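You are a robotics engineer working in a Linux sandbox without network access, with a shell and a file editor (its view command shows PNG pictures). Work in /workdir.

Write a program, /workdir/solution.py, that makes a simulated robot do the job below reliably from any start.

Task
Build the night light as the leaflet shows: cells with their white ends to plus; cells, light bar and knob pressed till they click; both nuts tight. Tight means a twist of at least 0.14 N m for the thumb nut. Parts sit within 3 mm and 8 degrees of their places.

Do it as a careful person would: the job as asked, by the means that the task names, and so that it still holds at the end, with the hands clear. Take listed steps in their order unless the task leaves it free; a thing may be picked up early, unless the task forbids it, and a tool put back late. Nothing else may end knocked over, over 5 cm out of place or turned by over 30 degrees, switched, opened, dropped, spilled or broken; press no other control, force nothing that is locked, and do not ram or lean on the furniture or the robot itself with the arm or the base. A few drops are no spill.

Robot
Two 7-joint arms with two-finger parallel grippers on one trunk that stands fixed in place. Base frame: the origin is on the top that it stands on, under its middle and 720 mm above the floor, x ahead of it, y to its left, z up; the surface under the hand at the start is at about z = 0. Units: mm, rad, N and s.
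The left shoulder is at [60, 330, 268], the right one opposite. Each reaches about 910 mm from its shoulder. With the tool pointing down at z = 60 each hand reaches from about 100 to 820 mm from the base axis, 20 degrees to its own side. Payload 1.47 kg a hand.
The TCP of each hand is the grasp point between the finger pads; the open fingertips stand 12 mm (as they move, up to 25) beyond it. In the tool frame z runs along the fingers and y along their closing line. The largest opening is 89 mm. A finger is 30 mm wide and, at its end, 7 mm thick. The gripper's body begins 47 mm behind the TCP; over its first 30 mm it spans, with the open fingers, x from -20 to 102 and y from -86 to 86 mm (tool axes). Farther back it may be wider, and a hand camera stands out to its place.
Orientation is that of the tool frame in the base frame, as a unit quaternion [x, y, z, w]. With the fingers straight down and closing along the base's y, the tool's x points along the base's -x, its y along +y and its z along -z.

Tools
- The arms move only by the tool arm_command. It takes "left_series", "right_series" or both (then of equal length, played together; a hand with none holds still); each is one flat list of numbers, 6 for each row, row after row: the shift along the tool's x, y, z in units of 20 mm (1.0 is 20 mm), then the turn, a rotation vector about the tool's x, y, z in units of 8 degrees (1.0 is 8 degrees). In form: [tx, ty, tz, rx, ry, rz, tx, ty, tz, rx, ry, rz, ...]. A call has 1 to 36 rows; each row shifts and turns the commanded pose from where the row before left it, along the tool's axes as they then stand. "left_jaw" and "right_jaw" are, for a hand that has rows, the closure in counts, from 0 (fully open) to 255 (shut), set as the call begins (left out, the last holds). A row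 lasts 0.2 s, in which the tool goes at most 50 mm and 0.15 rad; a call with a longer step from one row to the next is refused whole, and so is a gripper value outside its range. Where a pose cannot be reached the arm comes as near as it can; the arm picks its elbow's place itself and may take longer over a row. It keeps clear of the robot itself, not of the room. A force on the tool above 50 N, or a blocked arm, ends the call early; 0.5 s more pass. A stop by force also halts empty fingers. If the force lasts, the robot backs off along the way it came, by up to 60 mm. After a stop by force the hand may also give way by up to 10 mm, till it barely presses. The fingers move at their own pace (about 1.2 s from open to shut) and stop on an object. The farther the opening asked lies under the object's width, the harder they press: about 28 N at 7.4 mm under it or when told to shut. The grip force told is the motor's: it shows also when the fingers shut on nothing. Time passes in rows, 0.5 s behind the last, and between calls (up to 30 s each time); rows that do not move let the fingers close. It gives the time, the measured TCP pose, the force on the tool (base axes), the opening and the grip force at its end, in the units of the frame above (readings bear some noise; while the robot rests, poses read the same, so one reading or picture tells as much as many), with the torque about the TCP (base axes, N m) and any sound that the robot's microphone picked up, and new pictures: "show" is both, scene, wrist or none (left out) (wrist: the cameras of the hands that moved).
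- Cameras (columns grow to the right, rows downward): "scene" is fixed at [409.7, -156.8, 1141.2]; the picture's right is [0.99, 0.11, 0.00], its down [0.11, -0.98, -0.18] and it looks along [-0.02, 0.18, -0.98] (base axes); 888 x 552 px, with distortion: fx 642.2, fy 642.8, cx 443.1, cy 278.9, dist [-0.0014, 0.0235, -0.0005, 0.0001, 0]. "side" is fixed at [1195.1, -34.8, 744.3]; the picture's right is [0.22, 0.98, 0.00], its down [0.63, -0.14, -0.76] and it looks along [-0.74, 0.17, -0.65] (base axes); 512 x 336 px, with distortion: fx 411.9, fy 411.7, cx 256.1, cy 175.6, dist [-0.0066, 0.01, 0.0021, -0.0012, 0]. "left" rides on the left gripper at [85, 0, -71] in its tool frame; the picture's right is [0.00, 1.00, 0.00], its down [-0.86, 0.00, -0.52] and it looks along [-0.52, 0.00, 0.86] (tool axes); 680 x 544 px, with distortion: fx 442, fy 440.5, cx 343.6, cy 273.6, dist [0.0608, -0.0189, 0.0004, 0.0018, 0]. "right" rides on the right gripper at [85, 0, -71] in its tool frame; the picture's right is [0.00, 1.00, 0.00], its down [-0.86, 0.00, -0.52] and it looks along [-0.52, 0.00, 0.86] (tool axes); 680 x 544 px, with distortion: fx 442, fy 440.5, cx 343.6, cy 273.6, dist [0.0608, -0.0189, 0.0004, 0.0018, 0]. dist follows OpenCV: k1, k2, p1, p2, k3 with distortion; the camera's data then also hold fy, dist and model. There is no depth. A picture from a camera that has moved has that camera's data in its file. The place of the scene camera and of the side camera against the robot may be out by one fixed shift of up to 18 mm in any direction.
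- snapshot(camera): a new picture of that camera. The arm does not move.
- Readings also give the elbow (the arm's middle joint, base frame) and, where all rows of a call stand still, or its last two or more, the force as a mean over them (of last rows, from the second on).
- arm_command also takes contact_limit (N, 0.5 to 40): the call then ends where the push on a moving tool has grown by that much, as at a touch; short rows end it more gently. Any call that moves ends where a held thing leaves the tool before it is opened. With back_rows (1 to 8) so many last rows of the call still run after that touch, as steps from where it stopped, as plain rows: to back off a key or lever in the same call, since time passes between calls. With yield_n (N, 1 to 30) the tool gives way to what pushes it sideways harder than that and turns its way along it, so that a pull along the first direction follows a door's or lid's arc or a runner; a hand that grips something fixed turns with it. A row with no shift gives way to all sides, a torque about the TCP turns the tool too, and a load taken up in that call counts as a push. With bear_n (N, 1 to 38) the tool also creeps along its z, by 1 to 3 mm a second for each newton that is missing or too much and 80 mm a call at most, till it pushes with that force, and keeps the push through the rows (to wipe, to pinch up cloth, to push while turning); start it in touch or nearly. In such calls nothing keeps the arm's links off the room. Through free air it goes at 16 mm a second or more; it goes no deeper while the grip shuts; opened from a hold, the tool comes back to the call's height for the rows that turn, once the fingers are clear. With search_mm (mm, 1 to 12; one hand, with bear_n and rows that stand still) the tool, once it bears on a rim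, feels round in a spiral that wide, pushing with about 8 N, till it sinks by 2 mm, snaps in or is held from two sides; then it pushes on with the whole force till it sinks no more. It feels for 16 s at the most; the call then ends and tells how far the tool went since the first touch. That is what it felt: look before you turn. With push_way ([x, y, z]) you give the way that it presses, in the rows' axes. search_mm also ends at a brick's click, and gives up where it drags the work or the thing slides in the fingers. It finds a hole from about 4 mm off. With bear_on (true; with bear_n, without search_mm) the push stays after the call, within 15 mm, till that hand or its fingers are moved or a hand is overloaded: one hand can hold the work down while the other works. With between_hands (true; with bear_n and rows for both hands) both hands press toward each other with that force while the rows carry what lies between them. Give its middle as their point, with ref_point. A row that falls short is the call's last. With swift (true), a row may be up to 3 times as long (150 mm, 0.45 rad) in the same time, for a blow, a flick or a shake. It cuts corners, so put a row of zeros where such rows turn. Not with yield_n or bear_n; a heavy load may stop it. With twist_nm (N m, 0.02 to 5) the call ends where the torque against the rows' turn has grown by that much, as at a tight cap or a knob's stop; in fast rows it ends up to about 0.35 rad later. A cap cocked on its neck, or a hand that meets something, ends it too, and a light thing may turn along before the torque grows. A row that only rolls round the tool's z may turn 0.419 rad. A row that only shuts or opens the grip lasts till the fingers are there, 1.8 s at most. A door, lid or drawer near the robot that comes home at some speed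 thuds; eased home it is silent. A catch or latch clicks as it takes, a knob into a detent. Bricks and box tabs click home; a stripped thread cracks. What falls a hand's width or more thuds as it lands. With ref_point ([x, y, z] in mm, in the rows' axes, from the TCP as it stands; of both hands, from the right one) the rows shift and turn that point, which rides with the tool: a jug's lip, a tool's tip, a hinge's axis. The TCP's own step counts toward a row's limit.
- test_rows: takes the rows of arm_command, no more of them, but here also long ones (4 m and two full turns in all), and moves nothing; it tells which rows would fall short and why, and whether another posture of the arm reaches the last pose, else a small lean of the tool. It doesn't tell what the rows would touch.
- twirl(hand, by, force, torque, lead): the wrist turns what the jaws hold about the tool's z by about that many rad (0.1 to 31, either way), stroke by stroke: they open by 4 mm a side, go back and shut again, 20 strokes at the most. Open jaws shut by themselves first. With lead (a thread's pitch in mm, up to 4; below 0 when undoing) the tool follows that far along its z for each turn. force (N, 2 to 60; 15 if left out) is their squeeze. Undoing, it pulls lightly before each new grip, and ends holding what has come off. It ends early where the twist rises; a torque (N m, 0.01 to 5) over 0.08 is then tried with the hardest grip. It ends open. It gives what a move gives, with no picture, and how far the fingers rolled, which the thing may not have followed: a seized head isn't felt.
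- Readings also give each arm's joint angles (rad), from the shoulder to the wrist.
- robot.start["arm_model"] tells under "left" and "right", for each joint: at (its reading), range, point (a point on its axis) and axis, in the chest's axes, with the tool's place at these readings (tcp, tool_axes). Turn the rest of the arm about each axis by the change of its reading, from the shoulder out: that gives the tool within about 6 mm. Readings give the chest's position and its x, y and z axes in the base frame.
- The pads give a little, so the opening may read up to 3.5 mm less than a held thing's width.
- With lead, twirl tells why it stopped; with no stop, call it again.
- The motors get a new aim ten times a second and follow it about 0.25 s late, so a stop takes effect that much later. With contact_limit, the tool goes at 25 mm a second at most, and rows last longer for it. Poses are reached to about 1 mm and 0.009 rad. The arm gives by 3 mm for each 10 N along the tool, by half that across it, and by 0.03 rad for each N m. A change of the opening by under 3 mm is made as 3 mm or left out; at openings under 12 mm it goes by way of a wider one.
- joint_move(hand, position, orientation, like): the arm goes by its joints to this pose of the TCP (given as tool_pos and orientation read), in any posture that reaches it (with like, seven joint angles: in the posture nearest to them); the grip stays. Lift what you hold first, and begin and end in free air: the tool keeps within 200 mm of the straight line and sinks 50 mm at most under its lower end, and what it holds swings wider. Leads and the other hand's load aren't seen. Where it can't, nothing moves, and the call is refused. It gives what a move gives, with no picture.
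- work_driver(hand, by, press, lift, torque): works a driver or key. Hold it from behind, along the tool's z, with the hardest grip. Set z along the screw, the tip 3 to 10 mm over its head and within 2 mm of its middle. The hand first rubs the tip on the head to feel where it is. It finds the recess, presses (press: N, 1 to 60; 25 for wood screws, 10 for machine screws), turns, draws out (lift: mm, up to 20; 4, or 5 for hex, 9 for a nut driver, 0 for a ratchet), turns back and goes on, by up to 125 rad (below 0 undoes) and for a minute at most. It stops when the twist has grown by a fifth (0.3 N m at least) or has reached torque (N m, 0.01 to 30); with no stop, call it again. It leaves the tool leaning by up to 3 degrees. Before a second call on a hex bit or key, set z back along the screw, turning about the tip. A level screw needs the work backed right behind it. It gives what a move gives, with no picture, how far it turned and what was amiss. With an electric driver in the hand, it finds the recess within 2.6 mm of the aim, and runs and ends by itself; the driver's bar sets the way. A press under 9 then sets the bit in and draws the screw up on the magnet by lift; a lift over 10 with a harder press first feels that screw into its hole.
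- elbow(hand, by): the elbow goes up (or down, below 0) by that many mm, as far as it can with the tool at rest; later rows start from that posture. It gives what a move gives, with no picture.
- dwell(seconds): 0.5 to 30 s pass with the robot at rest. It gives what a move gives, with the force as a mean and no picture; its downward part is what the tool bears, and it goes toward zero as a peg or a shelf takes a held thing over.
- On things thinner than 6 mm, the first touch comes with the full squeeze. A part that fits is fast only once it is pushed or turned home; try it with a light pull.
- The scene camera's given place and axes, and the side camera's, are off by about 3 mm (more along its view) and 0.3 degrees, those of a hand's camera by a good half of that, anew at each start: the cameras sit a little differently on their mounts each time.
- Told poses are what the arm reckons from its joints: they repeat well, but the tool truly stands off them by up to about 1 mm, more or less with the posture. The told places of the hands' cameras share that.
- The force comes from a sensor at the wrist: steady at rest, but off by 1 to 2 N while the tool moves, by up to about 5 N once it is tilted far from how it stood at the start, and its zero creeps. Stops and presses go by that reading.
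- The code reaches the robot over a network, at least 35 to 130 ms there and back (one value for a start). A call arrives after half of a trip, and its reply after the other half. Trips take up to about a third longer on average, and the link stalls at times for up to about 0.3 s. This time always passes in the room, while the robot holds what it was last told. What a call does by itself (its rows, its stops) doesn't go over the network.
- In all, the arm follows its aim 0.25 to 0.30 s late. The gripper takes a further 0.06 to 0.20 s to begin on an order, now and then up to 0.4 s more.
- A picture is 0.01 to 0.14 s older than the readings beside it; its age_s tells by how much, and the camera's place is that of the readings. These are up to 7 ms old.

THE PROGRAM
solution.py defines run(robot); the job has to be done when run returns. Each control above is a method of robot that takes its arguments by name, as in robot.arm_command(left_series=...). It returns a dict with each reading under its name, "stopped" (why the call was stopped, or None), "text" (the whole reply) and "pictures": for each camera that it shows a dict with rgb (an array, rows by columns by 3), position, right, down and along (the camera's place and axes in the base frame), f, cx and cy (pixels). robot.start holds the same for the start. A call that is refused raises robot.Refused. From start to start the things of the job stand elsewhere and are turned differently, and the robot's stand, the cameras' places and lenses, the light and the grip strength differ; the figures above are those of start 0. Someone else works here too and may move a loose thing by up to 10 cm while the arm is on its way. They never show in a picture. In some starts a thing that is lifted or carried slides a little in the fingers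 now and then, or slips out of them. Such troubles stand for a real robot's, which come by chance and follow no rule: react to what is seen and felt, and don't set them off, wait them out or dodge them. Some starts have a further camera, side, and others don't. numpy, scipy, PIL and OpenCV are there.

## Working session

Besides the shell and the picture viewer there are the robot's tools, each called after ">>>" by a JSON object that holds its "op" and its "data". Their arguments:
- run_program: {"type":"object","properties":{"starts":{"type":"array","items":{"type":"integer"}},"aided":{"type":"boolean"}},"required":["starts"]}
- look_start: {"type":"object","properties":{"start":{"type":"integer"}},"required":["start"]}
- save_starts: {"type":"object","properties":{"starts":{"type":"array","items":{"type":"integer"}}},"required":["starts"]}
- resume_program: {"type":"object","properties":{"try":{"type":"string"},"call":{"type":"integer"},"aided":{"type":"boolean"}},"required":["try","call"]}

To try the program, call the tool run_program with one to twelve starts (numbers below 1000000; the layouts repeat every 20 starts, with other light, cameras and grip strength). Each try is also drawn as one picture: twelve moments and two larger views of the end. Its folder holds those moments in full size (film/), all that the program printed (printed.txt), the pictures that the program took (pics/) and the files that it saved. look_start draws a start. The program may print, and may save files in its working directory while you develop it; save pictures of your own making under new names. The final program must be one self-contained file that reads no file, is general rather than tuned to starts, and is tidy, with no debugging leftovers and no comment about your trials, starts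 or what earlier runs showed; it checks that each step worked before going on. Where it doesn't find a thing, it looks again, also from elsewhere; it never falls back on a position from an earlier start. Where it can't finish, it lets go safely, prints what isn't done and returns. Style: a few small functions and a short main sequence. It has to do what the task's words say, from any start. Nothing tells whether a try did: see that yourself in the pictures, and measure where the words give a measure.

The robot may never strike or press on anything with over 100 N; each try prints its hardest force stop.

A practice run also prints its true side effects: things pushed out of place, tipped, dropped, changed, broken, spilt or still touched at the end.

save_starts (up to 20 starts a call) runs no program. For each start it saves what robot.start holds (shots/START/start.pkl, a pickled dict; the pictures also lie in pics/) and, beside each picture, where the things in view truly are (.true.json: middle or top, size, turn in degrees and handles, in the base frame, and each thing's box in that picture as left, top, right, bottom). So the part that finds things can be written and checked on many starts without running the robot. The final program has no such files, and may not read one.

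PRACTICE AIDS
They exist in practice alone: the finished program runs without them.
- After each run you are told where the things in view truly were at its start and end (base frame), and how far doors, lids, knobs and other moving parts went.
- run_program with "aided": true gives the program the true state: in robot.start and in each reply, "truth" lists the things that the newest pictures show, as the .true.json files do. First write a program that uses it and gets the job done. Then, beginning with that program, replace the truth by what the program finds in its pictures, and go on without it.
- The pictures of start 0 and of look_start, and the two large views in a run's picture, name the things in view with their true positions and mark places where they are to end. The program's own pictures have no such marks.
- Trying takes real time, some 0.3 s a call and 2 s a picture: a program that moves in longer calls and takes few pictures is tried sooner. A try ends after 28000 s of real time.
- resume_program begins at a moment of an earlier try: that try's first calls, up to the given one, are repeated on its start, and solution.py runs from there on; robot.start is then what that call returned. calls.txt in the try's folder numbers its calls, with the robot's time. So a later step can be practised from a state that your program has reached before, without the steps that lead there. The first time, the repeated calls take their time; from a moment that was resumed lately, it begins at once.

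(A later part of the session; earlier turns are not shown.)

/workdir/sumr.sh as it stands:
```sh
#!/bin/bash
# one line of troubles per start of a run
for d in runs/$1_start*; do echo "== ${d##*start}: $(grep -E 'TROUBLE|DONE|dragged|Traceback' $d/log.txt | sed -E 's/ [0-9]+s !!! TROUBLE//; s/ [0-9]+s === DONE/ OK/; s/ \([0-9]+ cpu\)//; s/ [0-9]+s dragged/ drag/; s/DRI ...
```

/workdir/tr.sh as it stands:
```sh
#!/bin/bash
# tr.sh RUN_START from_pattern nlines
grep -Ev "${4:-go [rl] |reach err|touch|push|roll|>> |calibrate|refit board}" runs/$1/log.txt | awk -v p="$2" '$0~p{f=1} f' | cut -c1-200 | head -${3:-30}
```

```bash
cd /workdir; ./sumr.sh 038
```

```text
== 113: #61 v cell;#136 OK cell;#155 v cell;#336 cell does not go in;+++#990 OK cell;#1006 v bar;+#1053 drag True;+#1122 v bar;+#1224 OK bar;#1239 v cover;#1275 OK cover;#1291 v nut;#1340 nut slipped out of fingers;++#1741 nut could not be put in its place;#1741 out of attempts;#1764 v nut;+#2084 nut slipped out of fingers;#2264 nut could not be put in its place;#2286 v knob;+#2356 OK knob;
== 114: #25 arm found no way;+#79 v cell;#158 OK cell;#178 v cell;#232 OK cell;#247 v bar;++#352 drag True;#394 v bar;#413 bar was not caught 0.0;#430 bar slipped out of fingers;#479 OK bar;#494 v cover;#567 OK cover;#588 v nut;+++#801 OK nut;#918 v knob;+#1195 OK knob;
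== 115: #46 v cell;#95 OK cell;#119 v cell;#352 cell does not go in;#409 OK cell;#456 v bar;#483 drag True;++#568 v bar;+#600 bar is out of reach;+++++#640 bar could not be put in its place;
== 116: #41 v cell;#110 OK cell;#118 cell is not where it was;#154 v cell;#229 OK cell;#248 v bar;++#368 drag True;+#394 v bar;#414 bar slipped out of fingers;#441 drag True;++++++++#615 bar could not be put in its place;#615 out of attempts;#642 drag True;+#712 OK bar;#728 v cover;#794 OK cover;#811 v nut;+#888 nut slipped out of fingers;#912 nut is not where it was;++++#984 nut could not be put in its place;#1003 v knob;+#1084 OK knob;
== 117: #61 v cell;#122 OK cell;#140 v cell;#215 OK cell;#240 v bar;#267 drag True;#285 v bar;#312 drag True;+#376 v bar;#385 bar is out of reach;+++++#425 bar could not be put in its place;
== 118: #67 v cell;#113 OK cell;#132 v cell;#204 OK cell;#226 v bar;++#322 drag True;#365 v bar;#417 OK bar;#432 v cover;#462 OK cover;#478 v nut;+#633 nut is not where it was;#713 v nut;+#892 OK nut;#915 v knob;+#992 OK knob;
== 119: #36 v cell;#94 OK cell;#119 v cell;#310 cell does not go in;+#565 OK cell;#586 v bar;+++#718 OK bar;#735 v cover;#789 OK cover;#810 v nut;+#1014 nut slipped out of fingers;+#1288 v nut;#1288 nut could not be put in its place;#1288 out of attempts;#1305 v nut;#1341 nut was not caught 20.7;#1371 v nut;#1825 nut could not be put in its place;#1856 v knob;+#2076 OK knob;
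== 121: #43 v cell;#93 OK cell;#112 v cell;#183 OK cell;#200 v bar;+#274 drag True;#279 bar is out of reach;#309 drag True;#318 something is in way;#350 drag True;+#378 bar is out of reach;#408 drag True;+#436 bar is out of reach;#466 drag True;++++#560 bar could not be put in its place;#560 out of attempts;#583 drag True;+++++#717 bar was not caught 0.0;#749 drag True;+++#828 something is in way;#851 bar was not caught 12.0;#884 drag True;++#951 something is in way;#984 drag True;#984 bar could not be put in its place;
== 122: #39 v cell;#224 cell does not go in;+++++#1211 cell could not be put in its place;#1255 OK cell;#1278 v bar;+++#1486 OK bar;#1501 v cover;#1555 OK cover;#1577 v nut;+++#1743 OK nut;#1771 v knob;+#1821 OK knob;
== 123: #37 v cell;#107 OK cell;#127 v cell;#207 OK cell;#223 v bar;+#272 drag True;#316 v bar;#343 drag True;#387 v bar;#414 drag True;+#501 OK bar;#516 v cover;#571 OK cover;#588 v nut;+++#846 nut slipped out of fingers;#1039 nut could not be put in its place;#1039 out of attempts;#1064 v nut;#1130 nut slipped out of fingers;#1144 nut is not where it was;#1171 v nut;++#1326 nut slipped out of fingers;+#1517 nut could not be put in its place;#1536 v knob;+#1647 OK knob;
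== 125: #38 v cell;#80 cell slipped out of fingers;+#177 OK cell;#197 v cell;#276 OK cell;#296 v bar;++#352 drag True;#366 bar slipped out of fingers;#387 v bar;#437 OK bar;#453 v cover;#486 OK cover;#506 v nut;+#1020 nut could not be put in its place;#1020 out of attempts;#1140 nut slipped out of fingers;+++++#1518 nut could not be put in its place;#1565 v knob;+#1644 OK knob;
== 126: #65 v cell;#142 OK cell;#182 v cell;#252 OK cell;#268 v bar;#285 bar was not caught 36.0;+#329 v bar;+#376 drag True;#417 v bar;#483 OK bar;#498 v cover;#552 OK cover;#568 v nut;#1072 nut could not be put in its place;#1072 out of attempts;#1093 v nut;#1563 nut could not be put in its place;#1673 knob was not found;+++++#2138 knob could not be put in its place;
```

```bash
cd /workdir; for a in "115 #568" "117 #376" "121 #200" "116 #414"; do set -- $a; echo "== $1"; ./tr.sh 038_start$1 "^$2 " 16 "go [rl] |reach err|roll|calibrate|refit (board|base)|plan |push"; done; cat dev/s4.py dev/e3.py
```

```text
== 115
#568 911s !!! TROUBLE DRILL dropped light bar at [327 12 114] base [-61 98 103] 
#573 918s   refit light bar n2 0.14 [328.2 17.4 21.4] yaw 40.6 lean 18.1 | d [18.2 26.4 -18.6] yaw -119 tilt 22
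#577 926s   refit light bar n2 0.78 [309.9 -9.5 40.9] yaw 63.1 lean 21.5 | d [-0.1 -0.5 0.9] yaw -119 tilt 22 (5 cpu)
#577 926s seat? light bar inf miss [-117.5 -7.3 0.5]
#585 946s    touch False r [308.7 -14.3 62.6] gap 48.8 F [0.7 -0.1 0.2] Mz 0.02
#586 947s picked light bar last look 0.88 [309.2 -8.8 41.0] yaw 62.9 lean 21.5 in tool [0.5 0.0 22.2] gap 36.0 F [0.5 -0.4 0.4]
#591 955s !!! TROUBLE DRILL dropped light bar at [398 -12 131] base [-28 32 121] 
#596 962s   refit light bar n2 0.07 [397.3 -12.9 39.1] yaw 51.8 lean 10.6 | d [29.3 -17.9 4.1] yaw -110 tilt 104
#600 969s   refit light bar n2 0.84 [366.9 5.4 34.4] yaw 50.4 lean 103.8 | d [-1.1 0.4 -0.6] yaw -110 tilt 104 (6 cpu)
#600 969s seat? light bar inf miss [-60.4 6.7 -6.2]
#600 969s !!! TROUBLE the light bar is out of reach 
#604 980s   refit light bar n2 0.89 [367.3 5.0 35.3] yaw 50.7 lean 103.7 | d [-0.7 0.0 0.3] yaw -110 tilt 104
#608 988s   refit light bar n2 0.93 [367.6 5.0 35.9] yaw 50.7 lean 103.8 | d [-0.4 -0.0 0.9] yaw -110 tilt 104
#608 988s seat? light bar inf miss [-59.7 6.5 -4.9]
#608 988s !!! TROUBLE the light bar is out of reach 
#612 996s   refit light bar n2 0.93 [367.6 4.8 35.4] yaw 51.4 lean 104.1 | d [-0.4 -0.2 0.4] yaw -110 tilt 104
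== 117
#376 656s !!! TROUBLE DRILL dropped light bar at [389 35 95] base [-3 69 85] 
#381 663s   refit light bar n2 0.58 [396.4 37.8 32.9] yaw -140.7 lean 123.4 | d [4.4 -4.2 15.9] yaw 39 tilt 8
#385 670s   refit light bar n2 0.79 [391.6 42.5 18.0] yaw 38.6 lean 7.5 | d [-0.4 0.5 1.0] yaw 39 tilt 8
#385 670s seat? light bar inf miss [-35.2 41.5 -21.8]
#385 670s !!! TROUBLE the light bar is out of reach 
#389 685s   refit light bar n2 0.86 [391.7 42.2 18.6] yaw 38.7 lean 8.1 | d [-0.3 0.2 1.6] yaw 39 tilt 8
#393 693s   refit light bar n2 0.80 [391.6 42.3 18.1] yaw 38.7 lean 7.8 | d [-0.4 0.3 1.1] yaw 39 tilt 8
#393 693s seat? light bar inf miss [-35.4 41.5 -22.1]
#393 693s !!! TROUBLE the light bar is out of reach 
#397 708s   refit light bar n2 0.84 [391.9 42.9 18.1] yaw 38.5 lean 7.8 | d [-0.1 0.9 1.1] yaw 39 tilt 8
#401 717s   refit light bar n2 0.82 [391.6 42.8 17.9] yaw 38.5 lean 7.5 | d [-0.4 0.8 0.9] yaw 39 tilt 8
#401 717s seat? light bar inf miss [-35.3 41.6 -22.0]
#401 717s !!! TROUBLE the light bar is out of reach 
#405 732s   refit light bar n2 0.84 [392.0 42.4 17.7] yaw 38.9 lean 7.8 | d [0.0 0.4 0.7] yaw 39 tilt 8
#409 739s   refit light bar n2 0.84 [391.7 42.2 18.2] yaw 39.0 lean 8.4 | d [-0.3 0.2 1.2] yaw 39 tilt 8
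#409 739s seat? light bar inf miss [-35.2 41.5 -22.3]
== 121
#200 386s !!! TROUBLE DRILL dropped light bar at [480 71 101] base [-28 39 91] 
#205 395s   refit light bar n2 0.09 [477.2 61.9 21.7] yaw 72.9 lean 6.1 | d [30.2 -11.1 4.7] yaw -99 tilt 22
#209 402s   refit light bar n2 0.85 [446.7 73.1 17.7] yaw -98.8 lean 22.2 | d [-0.3 0.1 0.7] yaw -99 tilt 22 (5 cpu)
#209 402s seat? light bar inf miss [-53.9 -25.5 -21.7]
#215 422s    touch False r [435.4 3.9 35.6] gap 42.3 F [0.2 0.1 0.2] Mz 0.0
#216 423s picked light bar last look 0.89 [446.9 72.8 17.4] yaw -99.0 lean 22.3 in tool [69.8 0.0 18.5] gap 35.6 F [0.2 0.1 0.7]
#226 437s     >> stopped in row 12 (right hand): the force on the tool changed by as much as was asked; the commanded pose now lies on the row's line, as far along as the tool got
#226 437s    touch True r [366.6 -84.9 36.1] gap 35.6 F [0.0 0.0 1.1] Mz 0.0
#228 440s released
#234 449s   refit knob n2 0.86 [330.8 -103.0 16.2] yaw -3.7 lean 3.3 | d [-0.2 0.0 -1.8] yaw 8 tilt 0
#234 449s   refit light bar n2 0.84 [402.1 -24.2 16.8] yaw 59.6 lean 21.8 | d [-0.9 -0.2 -0.2] yaw -120 tilt 22
#234 449s seat? light bar inf miss [-98.9 -123.2 -23.3]
#239 464s    touch False r [409.2 -11.7 35.1] gap 48.3 F [0.1 0.0 0.0] Mz 0.0
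#240 466s picked light bar last look 0.89 [402.5 -24.3 16.8] yaw 59.7 lean 22.0 in tool [14.5 0.0 18.5] gap 35.6 F [0.0 0.0 0.0]
#247 479s !!! TROUBLE DRILL dropped light bar at [528 77 113] base [-22 -9 103] 
#252 487s   refit light bar n2 0.00 [538.3 90.8 20.1] yaw 76.3 lean 4.8 | d [13.3 -4.2 -9.9] yaw 88 tilt 31
== 116
#414 758s     >> stopped in row 1 (right hand): the held thing left the tool; the commanded pose is now the measured one
#414 758s !!! TROUBLE the light bar slipped out of the fingers 
#419 766s   refit light bar n2 0.92 [428.3 55.6 16.2] yaw 44.3 lean 22.2 | d [-0.7 -0.4 -0.8] yaw -136 tilt 22
#423 773s   refit light bar n2 0.92 [428.4 55.7 16.6] yaw 44.4 lean 22.4 | d [-0.6 -0.3 -0.4] yaw -136 tilt 22
#423 773s seat? light bar inf miss [-31.6 23.0 -22.9]
#427 792s     >> stopped in row 7 (right hand): the force on the tool changed by as much as was asked; the commanded pose now lies on the row's line, as far along as the tool got
#427 792s    touch True r [428.6 56.1 49.9] gap 0.0 F [0.0 -0.1 0.3] Mz 0.02
#441 809s dragged True
#446 817s   refit light bar n2 0.91 [426.8 57.1 17.0] yaw -135.5 lean 22.8 | d [-0.2 -0.9 0.0] yaw -136 tilt 22 (6 cpu)
#446 817s seat? light bar inf miss [-33.3 24.4 -22.5]
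#450 838s     >> stopped in row 8 (right hand): the force on the tool changed by as much as was asked; the commanded pose now lies on the row's line, as far along as the tool got
#450 838s    touch True r [427.0 57.5 49.7] gap 0.0 F [0.2 0.1 0.4] Mz 0.02
#464 856s dragged True
#469 863s   refit light bar n2 0.90 [425.1 58.5 16.7] yaw -135.4 lean 22.7 | d [0.1 -0.5 -0.3] yaw -136 tilt 22 (5 cpu)
#469 863s seat? light bar inf miss [-35.0 25.8 -22.8]
#473 884s     >> stopped in row 8 (right hand): the force on the tool changed by as much as was asked; the commanded pose now lies on the row's line, as far along as the tool got
from off import *
# s4.py cols RUN:x,y,z:calls ... crops round a point
ims=[]; cols=int(sys.argv[1])
for a in sys.argv[2:]:
    r,p,calls=a.split(':'); vs=rviews(r); p=np.array(eval(p),float)
    for c in map(int,calls.split(',')):
        v=min(vs,key=lambda v:abs(v.call-c)); t=Thing(CLEARINGS[2],pose(p-(0,0,27)))
        ims.append(crop(v,t,[],float(os.environ.get("R",60)),1400//cols,1.0)); cv2.putText(ims[-1],f"{r[9:]}#{v.call}",(2,12),0,.45,(0,0,255))
sheet_of(ims,cols)
import fake, off
from fake import *
real_refit=Bench.refit
import synth
from synth import LOG
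for w in sys.argv[1:]:
    s,c=w.split('#'); r='037_start'+s; c=int(c); V=rviews(r); i=[v.call for v in V].index(c); b=bench_at(r,c)
    b.built=[t for t in b.things if t.kind is CELL and b.on_base(t)]; bar=b.loose(BAR)[0]
    real_refit(b,bar,V[i-1:i+1],b.rest_guesses(bar)); LOG.clear(); t0=time.time(); out=[]
    for n in range(4):
        out.append(f"{b.base.local(bar.middle).round()} l{np.degrees(lean_of(bar.frame)):.0f}")
        try: bring(b,bar,pose(STEPS[2][1]))
        except Trouble as e: out.append(str(e)); break
        out.append(' '.join(LOG))
        if height_in_seat(bar,b.base.frame@pose(STEPS[2][1]))<9: break
        if 'SHOVE1' in LOG:
            U=pose((0,0,10),(0,0,np.arctan2(bar.frame[1,0],bar.frame[0,0])))@(BAR_FLIP if bar.frame[2,2]<.7 else np.eye(4)); bar.frame=moved(U,(bar.middle-apply(U,BAR.middle))*(1,1,0))
        LOG.clear()
    print(w,' | '.join(out),f'{time.time()-t0:.0f}s',flush=True)
```

```bash
cd /workdir/dev; R=110 python s4.py 4 038_start115:367,5,35:599,603 038_start117:392,42,18:384,388 038_start116:428,56,17:418,422 038_start121:525,95,30:251,256; cd ..; ./tr.sh 038_start116 "^#423 " 22 "go [rl] |reach err|roll|calibrate|refit (board|base)|plan |>>"; ./tr.sh 038_start121 "^#252 " 60 "go [rl] |reach err|roll|calibrate|refit (board)|plan |push|>>|seat"
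```

```text
#423 773s   refit light bar n2 0.92 [428.4 55.7 16.6] yaw 44.4 lean 22.4 | d [-0.6 -0.3 -0.4] yaw -136 tilt 22
#423 773s seat? light bar inf miss [-31.6 23.0 -22.9]
#427 792s    touch True r [428.6 56.1 49.9] gap 0.0 F [0.0 -0.1 0.3] Mz 0.02
#428 793s    push 8 r [428.5 55.8 49.8] gap 0.0 F [0.4 -0.9 7.5] Mz 0.03
#430 796s    push 8 r [424.7 58.2 48.3] gap 0.0 F [0.4 0.0 7.9] Mz 0.03
#432 798s    push 8 r [422.1 60.2 46.9] gap 0.0 F [1.6 -1.2 7.3] Mz 0.05
#434 800s    push 8 r [418.0 62.7 45.0] gap 0.0 F [0.3 -0.8 8.2] Mz 0.04
#436 802s    push 8 r [414.7 65.1 43.3] gap 0.0 F [0.2 0.4 8.4] Mz 0.01
#438 804s    push 8 r [411.9 67.2 41.9] gap 0.0 F [-0.3 -1.2 8.5] Mz 0.02
#440 807s    push 0 r [410.1 70.8 43.5] gap 0.0 F [0.0 -0.2 -0.2] Mz 0.02
#441 809s dragged True
#446 817s   refit light bar n2 0.91 [426.8 57.1 17.0] yaw -135.5 lean 22.8 | d [-0.2 -0.9 0.0] yaw -136 tilt 22 (6 cpu)
#446 817s seat? light bar inf miss [-33.3 24.4 -22.5]
#450 838s    touch True r [427.0 57.5 49.7] gap 0.0 F [0.2 0.1 0.4] Mz 0.02
#451 840s    push 8 r [427.2 56.6 49.5] gap 0.0 F [1.4 -0.6 5.3] Mz 0.04
#453 842s    push 8 r [423.6 59.4 48.9] gap 0.0 F [0.4 0.0 7.6] Mz 0.02
#455 844s    push 8 r [420.3 61.3 47.1] gap 0.0 F [-1.4 -1.2 9.2] Mz 0.0
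#457 847s    push 8 r [417.1 63.2 45.9] gap 0.0 F [-0.5 -2.1 7.9] Mz 0.01
#459 849s    push 8 r [413.2 65.1 44.2] gap 0.0 F [0.1 -1.9 8.7] Mz 0.03
#461 851s    push 8 r [409.8 67.9 42.4] gap 0.0 F [0.9 0.2 6.8] Mz 0.02
#463 854s    push 0 r [407.0 71.6 42.4] gap 0.0 F [0.5 0.1 -0.4] Mz 0.01
#464 856s dragged True
#252 487s   refit light bar n2 0.00 [538.3 90.8 20.1] yaw 76.3 lean 4.8 | d [13.3 -4.2 -9.9] yaw 88 tilt 31
#252 487s   refit base n2 0.56 [518.7 98.4 38.4] yaw 90.0 lean 0.0 | d [-0.3 -0.6 -0.6] yaw 90 tilt 0
#256 498s   refit base n2 0.55 [519.4 98.0 38.4] yaw 89.9 lean 0.0 | d [0.4 -1.0 -0.6] yaw 90 tilt 0
#256 498s   refit light bar n2 0.67 [526.3 94.5 30.2] yaw 87.6 lean 30.5 | d [1.3 -0.5 0.2] yaw 88 tilt 31 (5 cpu)
#260 523s    touch True r [526.7 94.3 62.1] gap 0.0 F [0.2 -0.2 -0.1] Mz -0.02
#274 544s dragged True (4 cpu)
#279 552s   refit base n2 0.11 [514.5 93.2 39.0] yaw 92.4 lean 0.0 | d [2.5 -25.8 -0.0] yaw 91 tilt 0
#279 552s   refit light bar n2 0.63 [518.3 127.3 27.7] yaw 90.8 lean 28.2 | d [0.3 11.3 -1.3] yaw 91 tilt 30
#279 552s !!! TROUBLE the light bar is out of reach 
#283 575s   refit light bar n2 0.59 [518.9 115.3 28.9] yaw 90.8 lean 28.8 | d [0.9 -0.7 -0.1] yaw 91 tilt 30
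#283 575s   refit base n2 0.09 [515.2 100.9 39.0] yaw 92.5 lean 0.0 | d [3.2 -18.1 -0.0] yaw 91 tilt 0
#283 575s search base 0.52 [512.7 118.7 38.2] yaw 90.8 lean 0.0 | d [0.7 -0.3 -0.8] yaw 91 tilt 0
#287 590s   refit light bar n2 0.36 [516.1 108.5 27.9] yaw 90.3 lean 13.6 | d [-1.9 -7.5 -1.1] yaw 91 tilt 30
#287 590s   refit base n2 0.63 [512.0 118.5 38.4] yaw 90.7 lean 0.0 | d [0.0 -0.5 -0.6] yaw 91 tilt 0
#291 597s   refit base n2 0.64 [511.7 118.9 38.6] yaw 90.8 lean 0.0 | d [-0.3 -0.1 -0.4] yaw 91 tilt 0
#291 597s   refit light bar n2 0.74 [522.4 115.9 36.1] yaw -89.4 lean 140.2 | d [4.4 -0.1 7.1] yaw 91 tilt 30 (5 cpu)
#295 616s    touch True r [522.3 115.8 67.0] gap 0.0 F [0.9 0.1 0.5] Mz -0.02
#309 636s dragged True
#314 646s   refit base n2 0.09 [507.6 115.7 38.9] yaw 87.6 lean 0.0 | d [3.6 20.7 -0.1] yaw 90 tilt 0
#314 646s   refit light bar n2 0.66 [510.5 78.5 29.2] yaw 90.5 lean 28.8 | d [0.5 -12.5 0.2] yaw 90 tilt 29
#318 661s !!! TROUBLE something is in the way 
#324 678s   refit light bar n2 0.76 [511.3 90.4 28.7] yaw 90.4 lean 28.1 | d [1.3 -0.6 -0.3] yaw 90 tilt 29
#324 678s   refit base n2 0.15 [506.0 120.2 39.7] yaw 90.1 lean 0.0 | d [2.0 25.2 0.7] yaw 90 tilt 0
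#324 678s search base 0.63 [504.8 95.0 38.2] yaw 90.4 lean 0.0 | d [0.8 0.0 -0.8] yaw 90 tilt 0
#328 691s   refit light bar n2 0.75 [515.3 87.5 35.8] yaw -89.6 lean 141.2 | d [5.3 -3.5 6.8] yaw 90 tilt 29
#328 691s   refit base n2 0.56 [504.8 95.0 38.5] yaw 90.3 lean 0.0 | d [0.8 -0.0 -0.5] yaw 90 tilt 0
#332 703s   refit base n2 0.56 [504.7 94.5 38.4] yaw 90.4 lean 0.0 | d [0.7 -0.5 -0.6] yaw 90 tilt 0
#332 703s   refit light bar n2 0.86 [516.2 89.8 32.8] yaw -89.4 lean 141.2 | d [6.2 -1.2 3.8] yaw 90 tilt 29
#336 715s    touch True r [516.5 90.1 66.1] gap 0.0 F [0.7 0.0 0.2] Mz -0.01
#350 733s dragged True
#355 741s   refit base n2 0.04 [503.5 90.4 39.0] yaw 91.0 lean 0.0 | d [7.5 5.4 -0.0] yaw 90 tilt 0
#355 741s   refit light bar n2 0.88 [506.3 79.9 34.1] yaw -90.3 lean 140.5 | d [4.3 -0.1 5.1] yaw 90 tilt 29
#359 753s    touch True r [506.6 79.9 61.3] gap 0.0 F [0.7 -0.1 0.1] Mz -0.02
#373 773s dragged True
#378 780s   refit base n2 0.13 [503.2 93.4 38.8] yaw 90.7 lean 0.0 | d [9.2 -0.6 -0.2] yaw 90 tilt 0
#378 780s   refit light bar n2 0.60 [499.9 89.8 30.2] yaw -90.3 lean 29.5 | d [-0.1 -0.2 1.2] yaw 90 tilt 30 (5 cpu)
#378 780s !!! TROUBLE the light bar is out of reach 
#382 799s   refit light bar n2 0.65 [499.7 90.1 30.0] yaw -90.3 lean 29.1 | d [-0.3 0.1 1.0] yaw 90 tilt 30
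#382 799s   refit base n2 0.18 [505.2 93.1 38.7] yaw 89.9 lean 0.0 | d [11.2 -0.9 -0.3] yaw 90 tilt 0
#382 799s search base 0.57 [493.4 93.4 39.0] yaw 89.8 lean 0.0 | d [-0.6 -0.6 -0.0] yaw 90 tilt 0
#386 810s   refit light bar n2 0.39 [476.8 89.3 62.4] yaw 89.8 lean 175.0 | d [-23.2 -0.7 33.4] yaw 90 tilt 30
#386 810s   refit base n2 0.64 [493.7 93.7 38.3] yaw 89.8 lean 0.0 | d [-0.3 -0.3 -0.7] yaw 90 tilt 0
#390 822s   refit base n2 0.56 [494.6 94.0 38.1] yaw 89.7 lean 0.0 | d [0.6 -0.0 -0.9] yaw 90 tilt 0
#390 822s   refit light bar n2 0.73 [500.8 90.2 28.6] yaw -90.4 lean 28.6 | d [0.8 0.2 -0.4] yaw 90 tilt 30 (5 cpu)
#394 847s    touch True r [501.8 90.8 62.8] gap 0.0 F [1.7 0.5 0.9] Mz -0.04
#408 867s dragged True (3 cpu)
#413 875s   refit base n2 0.12 [493.3 93.1 38.9] yaw 88.4 lean 0.0 | d [5.3 20.1 -0.1] yaw 88 tilt 0
#413 875s   refit light bar n2 0.63 [494.8 66.2 32.4] yaw -92.1 lean 39.7 | d [1.8 -0.8 3.4] yaw 88 tilt 30
#417 894s    touch True r [495.2 66.3 63.1] gap 0.0 F [0.7 0.2 0.4] Mz -0.03
#431 914s dragged True
#436 922s   refit base n2 0.02 [495.0 91.2 39.0] yaw 90.5 lean 0.0 | d [8.0 16.2 0.0] yaw 88 tilt 0
#436 922s   refit light bar n2 0.71 [492.9 70.4 27.6] yaw -91.6 lean 29.4 | d [0.9 -0.6 -1.4] yaw 88 tilt 30
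#436 922s !!! TROUBLE the light bar is out of reach 
#440 945s   refit light bar n2 0.73 [493.6 70.6 28.9] yaw -91.6 lean 28.8 | d [1.6 -0.4 -0.1] yaw 88 tilt 30
#440 945s   refit base n2 0.08 [494.1 93.5 38.9] yaw 88.4 lean 0.0 | d [7.1 18.5 -0.1] yaw 88 tilt 0
#440 945s search base 0.61 [487.4 74.7 38.5] yaw 88.4 lean 0.0 | d [0.4 -0.3 -0.5] yaw 88 tilt 0
#444 959s   refit light bar n2 0.41 [485.2 49.7 35.7] yaw -83.7 lean 63.1 | d [-6.8 -21.3 6.7] yaw 88 tilt 30
#444 959s   refit base n2 0.55 [486.2 75.0 39.2] yaw 88.5 lean 0.0 | d [-0.8 0.0 0.2] yaw 88 tilt 0
#448 966s   refit base n2 0.63 [486.7 75.1 38.5] yaw 88.5 lean 0.0 | d [-0.3 0.1 -0.5] yaw 88 tilt 0
#448 966s   refit light bar n2 0.75 [493.0 70.5 29.1] yaw -91.5 lean 29.2 | d [1.0 -0.5 0.1] yaw 88 tilt 30 (5 cpu)
```

View /workdir/v/a.png

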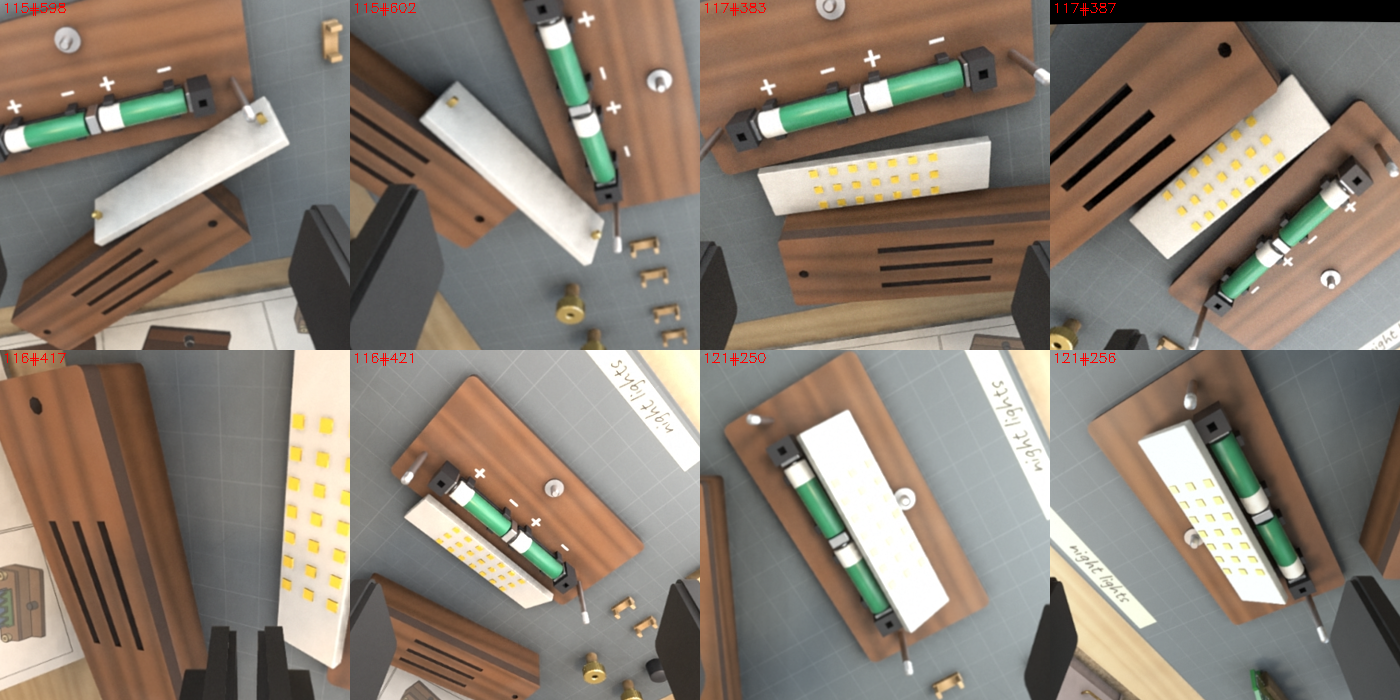

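```bash
cd /workdir; ./tr.sh 038_start116 "^#888 " 14 "go [rl] |reach err|roll|calibrate|refit (board|base)|push|>>|seat"; ./tr.sh 038_start126 "^#1563 " 40 "go [rl] |reach err|roll|calibrate|refit (board|base)|push|>>|seat"
```

```text
#888 1639s !!! TROUBLE the thumb nut slipped out of the fingers 
#897 1652s   refit thumb nut n2 0.23 [446.3 44.0 66.4] yaw -12.5 lean 51.7 | d [25.3 -8.0 49.4] yaw 137 tilt 180
#905 1667s   refit thumb nut n2 0.61 [420.8 49.1 20.2] yaw 19.4 lean 18.9 | d [-0.2 -2.9 3.2] yaw 137 tilt 180
#909 1676s   refit thumb nut n4 0.74 [420.9 52.4 16.8] yaw 120.3 lean 179.9 | d [-0.1 0.4 -0.2] yaw 137 tilt 180
#909 1676s plan thumb nut direct inf 
#909 1676s plan thumb nut detour inf  (8 cpu)
#909 1676s plan thumb nut detour 0.9 left gap 36 grip [1.1 11.9 -15.2] z [-0.00 0.00 1.00] tool z [0.00 -0.00 -1.00] (7 cpu)
#909 1676s plan thumb nut detour inf  (8 cpu)
#909 1676s plan thumb nut detour 0.8 left gap 36 grip [9.8 -6.9 -15.2] z [-0.00 0.00 1.00] tool z [0.00 -0.00 -1.00] (7 cpu)
#912 1711s !!! TROUBLE the thumb nut is not where it was 
#922 1725s   refit thumb nut n2 0.78 [421.6 52.5 16.8] yaw 84.5 lean 179.9 | d [0.6 0.5 -0.2] yaw 137 tilt 180
#926 1738s   refit thumb nut n4 0.75 [421.3 52.3 16.4] yaw 83.7 lean 179.9 | d [0.3 0.3 -0.6] yaw 137 tilt 180
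#926 1738s plan thumb nut direct inf 
#926 1738s plan thumb nut detour inf  (8 cpu)
#1563 3544s released
#1563 3544s !!! TROUBLE the thumb nut could not be put in its place 
#1572 3560s   refit knob n2 0.00 [441.0 -211.4 12.3] yaw 177.5 lean 156.3 | d [1.0 -0.4 4.3] yaw -132 tilt 0
#1572 3560s search knob 0.49 [435.3 -82.9 21.0] yaw -1.7 lean 90.5 | d [-4.7 128.1 13.0] yaw -132 tilt 0 (6 cpu)
#1578 3576s   refit knob n2 0.12 [427.0 -46.3 13.4] yaw 124.7 lean 120.6 | d [-13.0 164.7 5.4] yaw -132 tilt 0
#1590 3593s   refit knob n2 0.23 [544.0 -195.3 23.5] yaw -5.0 lean 79.9 | d [104.0 15.7 15.5] yaw -132 tilt 0
#1596 3603s   refit knob n2 0.24 [441.1 -211.7 13.2] yaw -172.1 lean 151.6 | d [1.1 -0.7 5.2] yaw -132 tilt 0
#1608 3623s search knob 0.59 [437.8 -210.1 17.1] yaw 0.2 lean 1.3 | d [-2.2 0.9 9.1] yaw -132 tilt 0 (10 cpu)
#1614 3643s   refit knob n2 0.24 [440.4 -211.0 15.0] yaw 6.9 lean 2.3 | d [0.4 0.0 7.0] yaw -132 tilt 0
#1620 3654s   refit knob n2 0.21 [573.8 278.3 57.3] yaw -173.0 lean 98.5 | d [133.8 489.3 49.3] yaw -132 tilt 0
#1624 3661s   refit knob n2 0.39 [489.6 326.2 78.2] yaw -179.9 lean 89.8 | d [49.6 537.2 70.2] yaw -132 tilt 0
#1636 3685s search knob 0.70 [437.3 -208.4 13.4] yaw -0.3 lean 3.1 | d [-2.7 2.6 5.4] yaw -132 tilt 0
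#1642 3698s   refit knob n2 0.00 [436.8 -211.6 12.8] yaw -175.1 lean 75.1 | d [-3.2 -0.6 4.8] yaw -132 tilt 0
#1657 3723s search knob 0.58 [437.7 -209.1 15.8] yaw 0.3 lean 4.0 | d [-2.3 1.9 7.8] yaw -132 tilt 0 (10 cpu)
#1663 3744s   refit knob n2 0.26 [438.4 -210.3 15.6] yaw -0.5 lean 93.4 | d [-1.6 0.7 7.6] yaw -132 tilt 0
#1669 3758s   refit knob n2 0.32 [485.3 329.3 63.4] yaw -2.3 lean 73.0 | d [45.3 540.3 55.4] yaw -132 tilt 0
#1673 3767s   refit knob n2 0.10 [571.5 260.7 66.1] yaw -12.9 lean 29.7 | d [131.5 471.7 58.1] yaw -132 tilt 0
#1673 3767s !!! TROUBLE the knob was not found 
#1681 3780s   refit knob n2 0.33 [488.4 287.4 71.1] yaw -145.2 lean 78.5 | d [48.4 498.4 63.1] yaw -132 tilt 0
#1681 3780s search knob 0.63 [459.5 163.8 21.2] yaw 45.8 lean 90.7 | d [19.5 374.8 13.2] yaw -132 tilt 0 (6 cpu)
#1686 3794s   refit knob n2 0.06 [457.2 163.3 21.2] yaw 134.9 lean 90.1 | d [17.2 374.3 13.2] yaw -132 tilt 0
#1690 3803s   refit knob n2 0.15 [433.0 312.1 24.7] yaw 110.1 lean 79.4 | d [-7.0 523.1 16.7] yaw -132 tilt 0
#1702 3826s search knob 0.56 [437.6 -210.0 17.4] yaw 0.6 lean 2.4 | d [-2.4 1.0 9.4] yaw -132 tilt 0 (9 cpu)
#1707 3844s   refit knob n2 0.00 [439.9 -210.7 12.8] yaw 4.5 lean 99.5 | d [-0.1 0.3 4.8] yaw -132 tilt 0
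#1712 3854s   refit knob n2 0.13 [569.5 281.0 21.8] yaw 1.2 lean 92.0 | d [129.5 492.0 13.8] yaw -132 tilt 0
#1724 3877s search knob 0.74 [437.0 -207.9 14.2] yaw -0.6 lean 3.1 | d [-3.0 3.1 6.2] yaw -132 tilt 0
#1730 3889s   refit knob n2 0.37 [437.7 -213.8 14.1] yaw 37.9 lean 49.6 | d [-2.3 -2.8 6.1] yaw -132 tilt 0
#1746 3913s search knob 0.55 [437.9 -209.0 15.1] yaw 1.9 lean 5.7 | d [-2.1 2.0 7.1] yaw -132 tilt 0 (10 cpu)
#1752 3934s   refit knob n2 0.00 [441.3 -209.9 12.1] yaw -1.8 lean 88.6 | d [1.3 1.1 4.1] yaw -132 tilt 0
#1758 3949s   refit knob n2 0.31 [483.6 330.1 65.8] yaw -1.8 lean 70.6 | d [43.6 541.1 57.8] yaw -132 tilt 0
#1758 3949s !!! TROUBLE the knob was not found 
#1766 3968s   refit knob n2 0.56 [486.4 327.8 20.1] yaw 0.1 lean 34.3 | d [46.4 538.8 12.1] yaw -132 tilt 0
#1770 3976s   refit knob n4 0.14 [486.8 329.1 21.0] yaw 0.4 lean 35.9 | d [46.8 540.1 13.0] yaw -132 tilt 0
#1770 3976s search knob 0.28 [519.5 192.7 64.5] yaw -0.4 lean 89.5 | d [79.5 403.7 56.5] yaw -132 tilt 0 (7 cpu)
#1782 4005s search knob 0.61 [437.7 -209.9 17.5] yaw -0.2 lean 2.3 | d [-2.3 1.1 9.5] yaw -132 tilt 0 (8 cpu)
#1788 4022s   refit knob n2 0.00 [440.0 -210.5 12.9] yaw 0.3 lean 23.2 | d [0.0 0.5 4.9] yaw -132 tilt 0
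#1794 4033s   refit knob n2 0.29 [570.0 309.9 23.3] yaw 0.7 lean 90.9 | d [130.0 520.9 15.3] yaw -132 tilt 0
#1798 4040s   refit knob n2 0.35 [494.8 325.4 81.0] yaw -53.7 lean 37.8 | d [54.8 536.4 73.0] yaw -132 tilt 0
#1810 4060s search knob 0.77 [437.2 -208.3 13.8] yaw 0.1 lean 2.7 | d [-2.8 2.7 5.8] yaw -132 tilt 0
#1816 4072s   refit knob n2 0.37 [445.6 -210.9 17.5] yaw -20.0 lean 137.8 | d [5.6 0.1 9.5] yaw -132 tilt 0
```

```bash
cd /workdir; grep -m3 "knob" runs/038_start126/log.txt | cut -c1-160; grep -n "refit knob" runs/038_start126/log.txt | head -8 | cut -c1-150; cd dev; R=50 python s4.py 4 038_start126:440,-211,8:1567,1571,1611,1613,1639,1641 038_start116:421,52,17:911,929
```

```text
#15 28s search knob 0.91 [440.0 -211.3 6.1] yaw 0.8 lean 1.9 | d [-0.0 -0.3 -1.9] yaw -132 tilt 0
#1572 3560s   refit knob n2 0.00 [441.0 -211.4 12.3] yaw 177.5 lean 156.3 | d [1.0 -0.4 4.3] yaw -132 tilt 0
#1572 3560s search knob 0.49 [435.3 -82.9 21.0] yaw -1.7 lean 90.5 | d [-4.7 128.1 13.0] yaw -132 tilt 0 (6 cpu)
1248:#1572 3560s   refit knob n2 0.00 [441.0 -211.4 12.3] yaw 177.5 lean 156.3 | d [1.0 -0.4 4.3] yaw -132 tilt 0
1253:#1578 3576s   refit knob n2 0.12 [427.0 -46.3 13.4] yaw 124.7 lean 120.6 | d [-13.0 164.7 5.4] yaw -132 tilt 0
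1258:#1590 3593s   refit knob n2 0.23 [544.0 -195.3 23.5] yaw -5.0 lean 79.9 | d [104.0 15.7 15.5] yaw -132 tilt 0
1262:#1596 3603s   refit knob n2 0.24 [441.1 -211.7 13.2] yaw -172.1 lean 151.6 | d [1.1 -0.7 5.2] yaw -132 tilt 0
1272:#1614 3643s   refit knob n2 0.24 [440.4 -211.0 15.0] yaw 6.9 lean 2.3 | d [0.4 0.0 7.0] yaw -132 tilt 0
1276:#1620 3654s   refit knob n2 0.21 [573.8 278.3 57.3] yaw -173.0 lean 98.5 | d [133.8 489.3 49.3] yaw -132 tilt 0
1279:#1624 3661s   refit knob n2 0.39 [489.6 326.2 78.2] yaw -179.9 lean 89.8 | d [49.6 537.2 70.2] yaw -132 tilt 0
1290:#1642 3698s   refit knob n2 0.00 [436.8 -211.6 12.8] yaw -175.1 lean 75.1 | d [-3.2 -0.6 4.8] yaw -132 tilt 0
```

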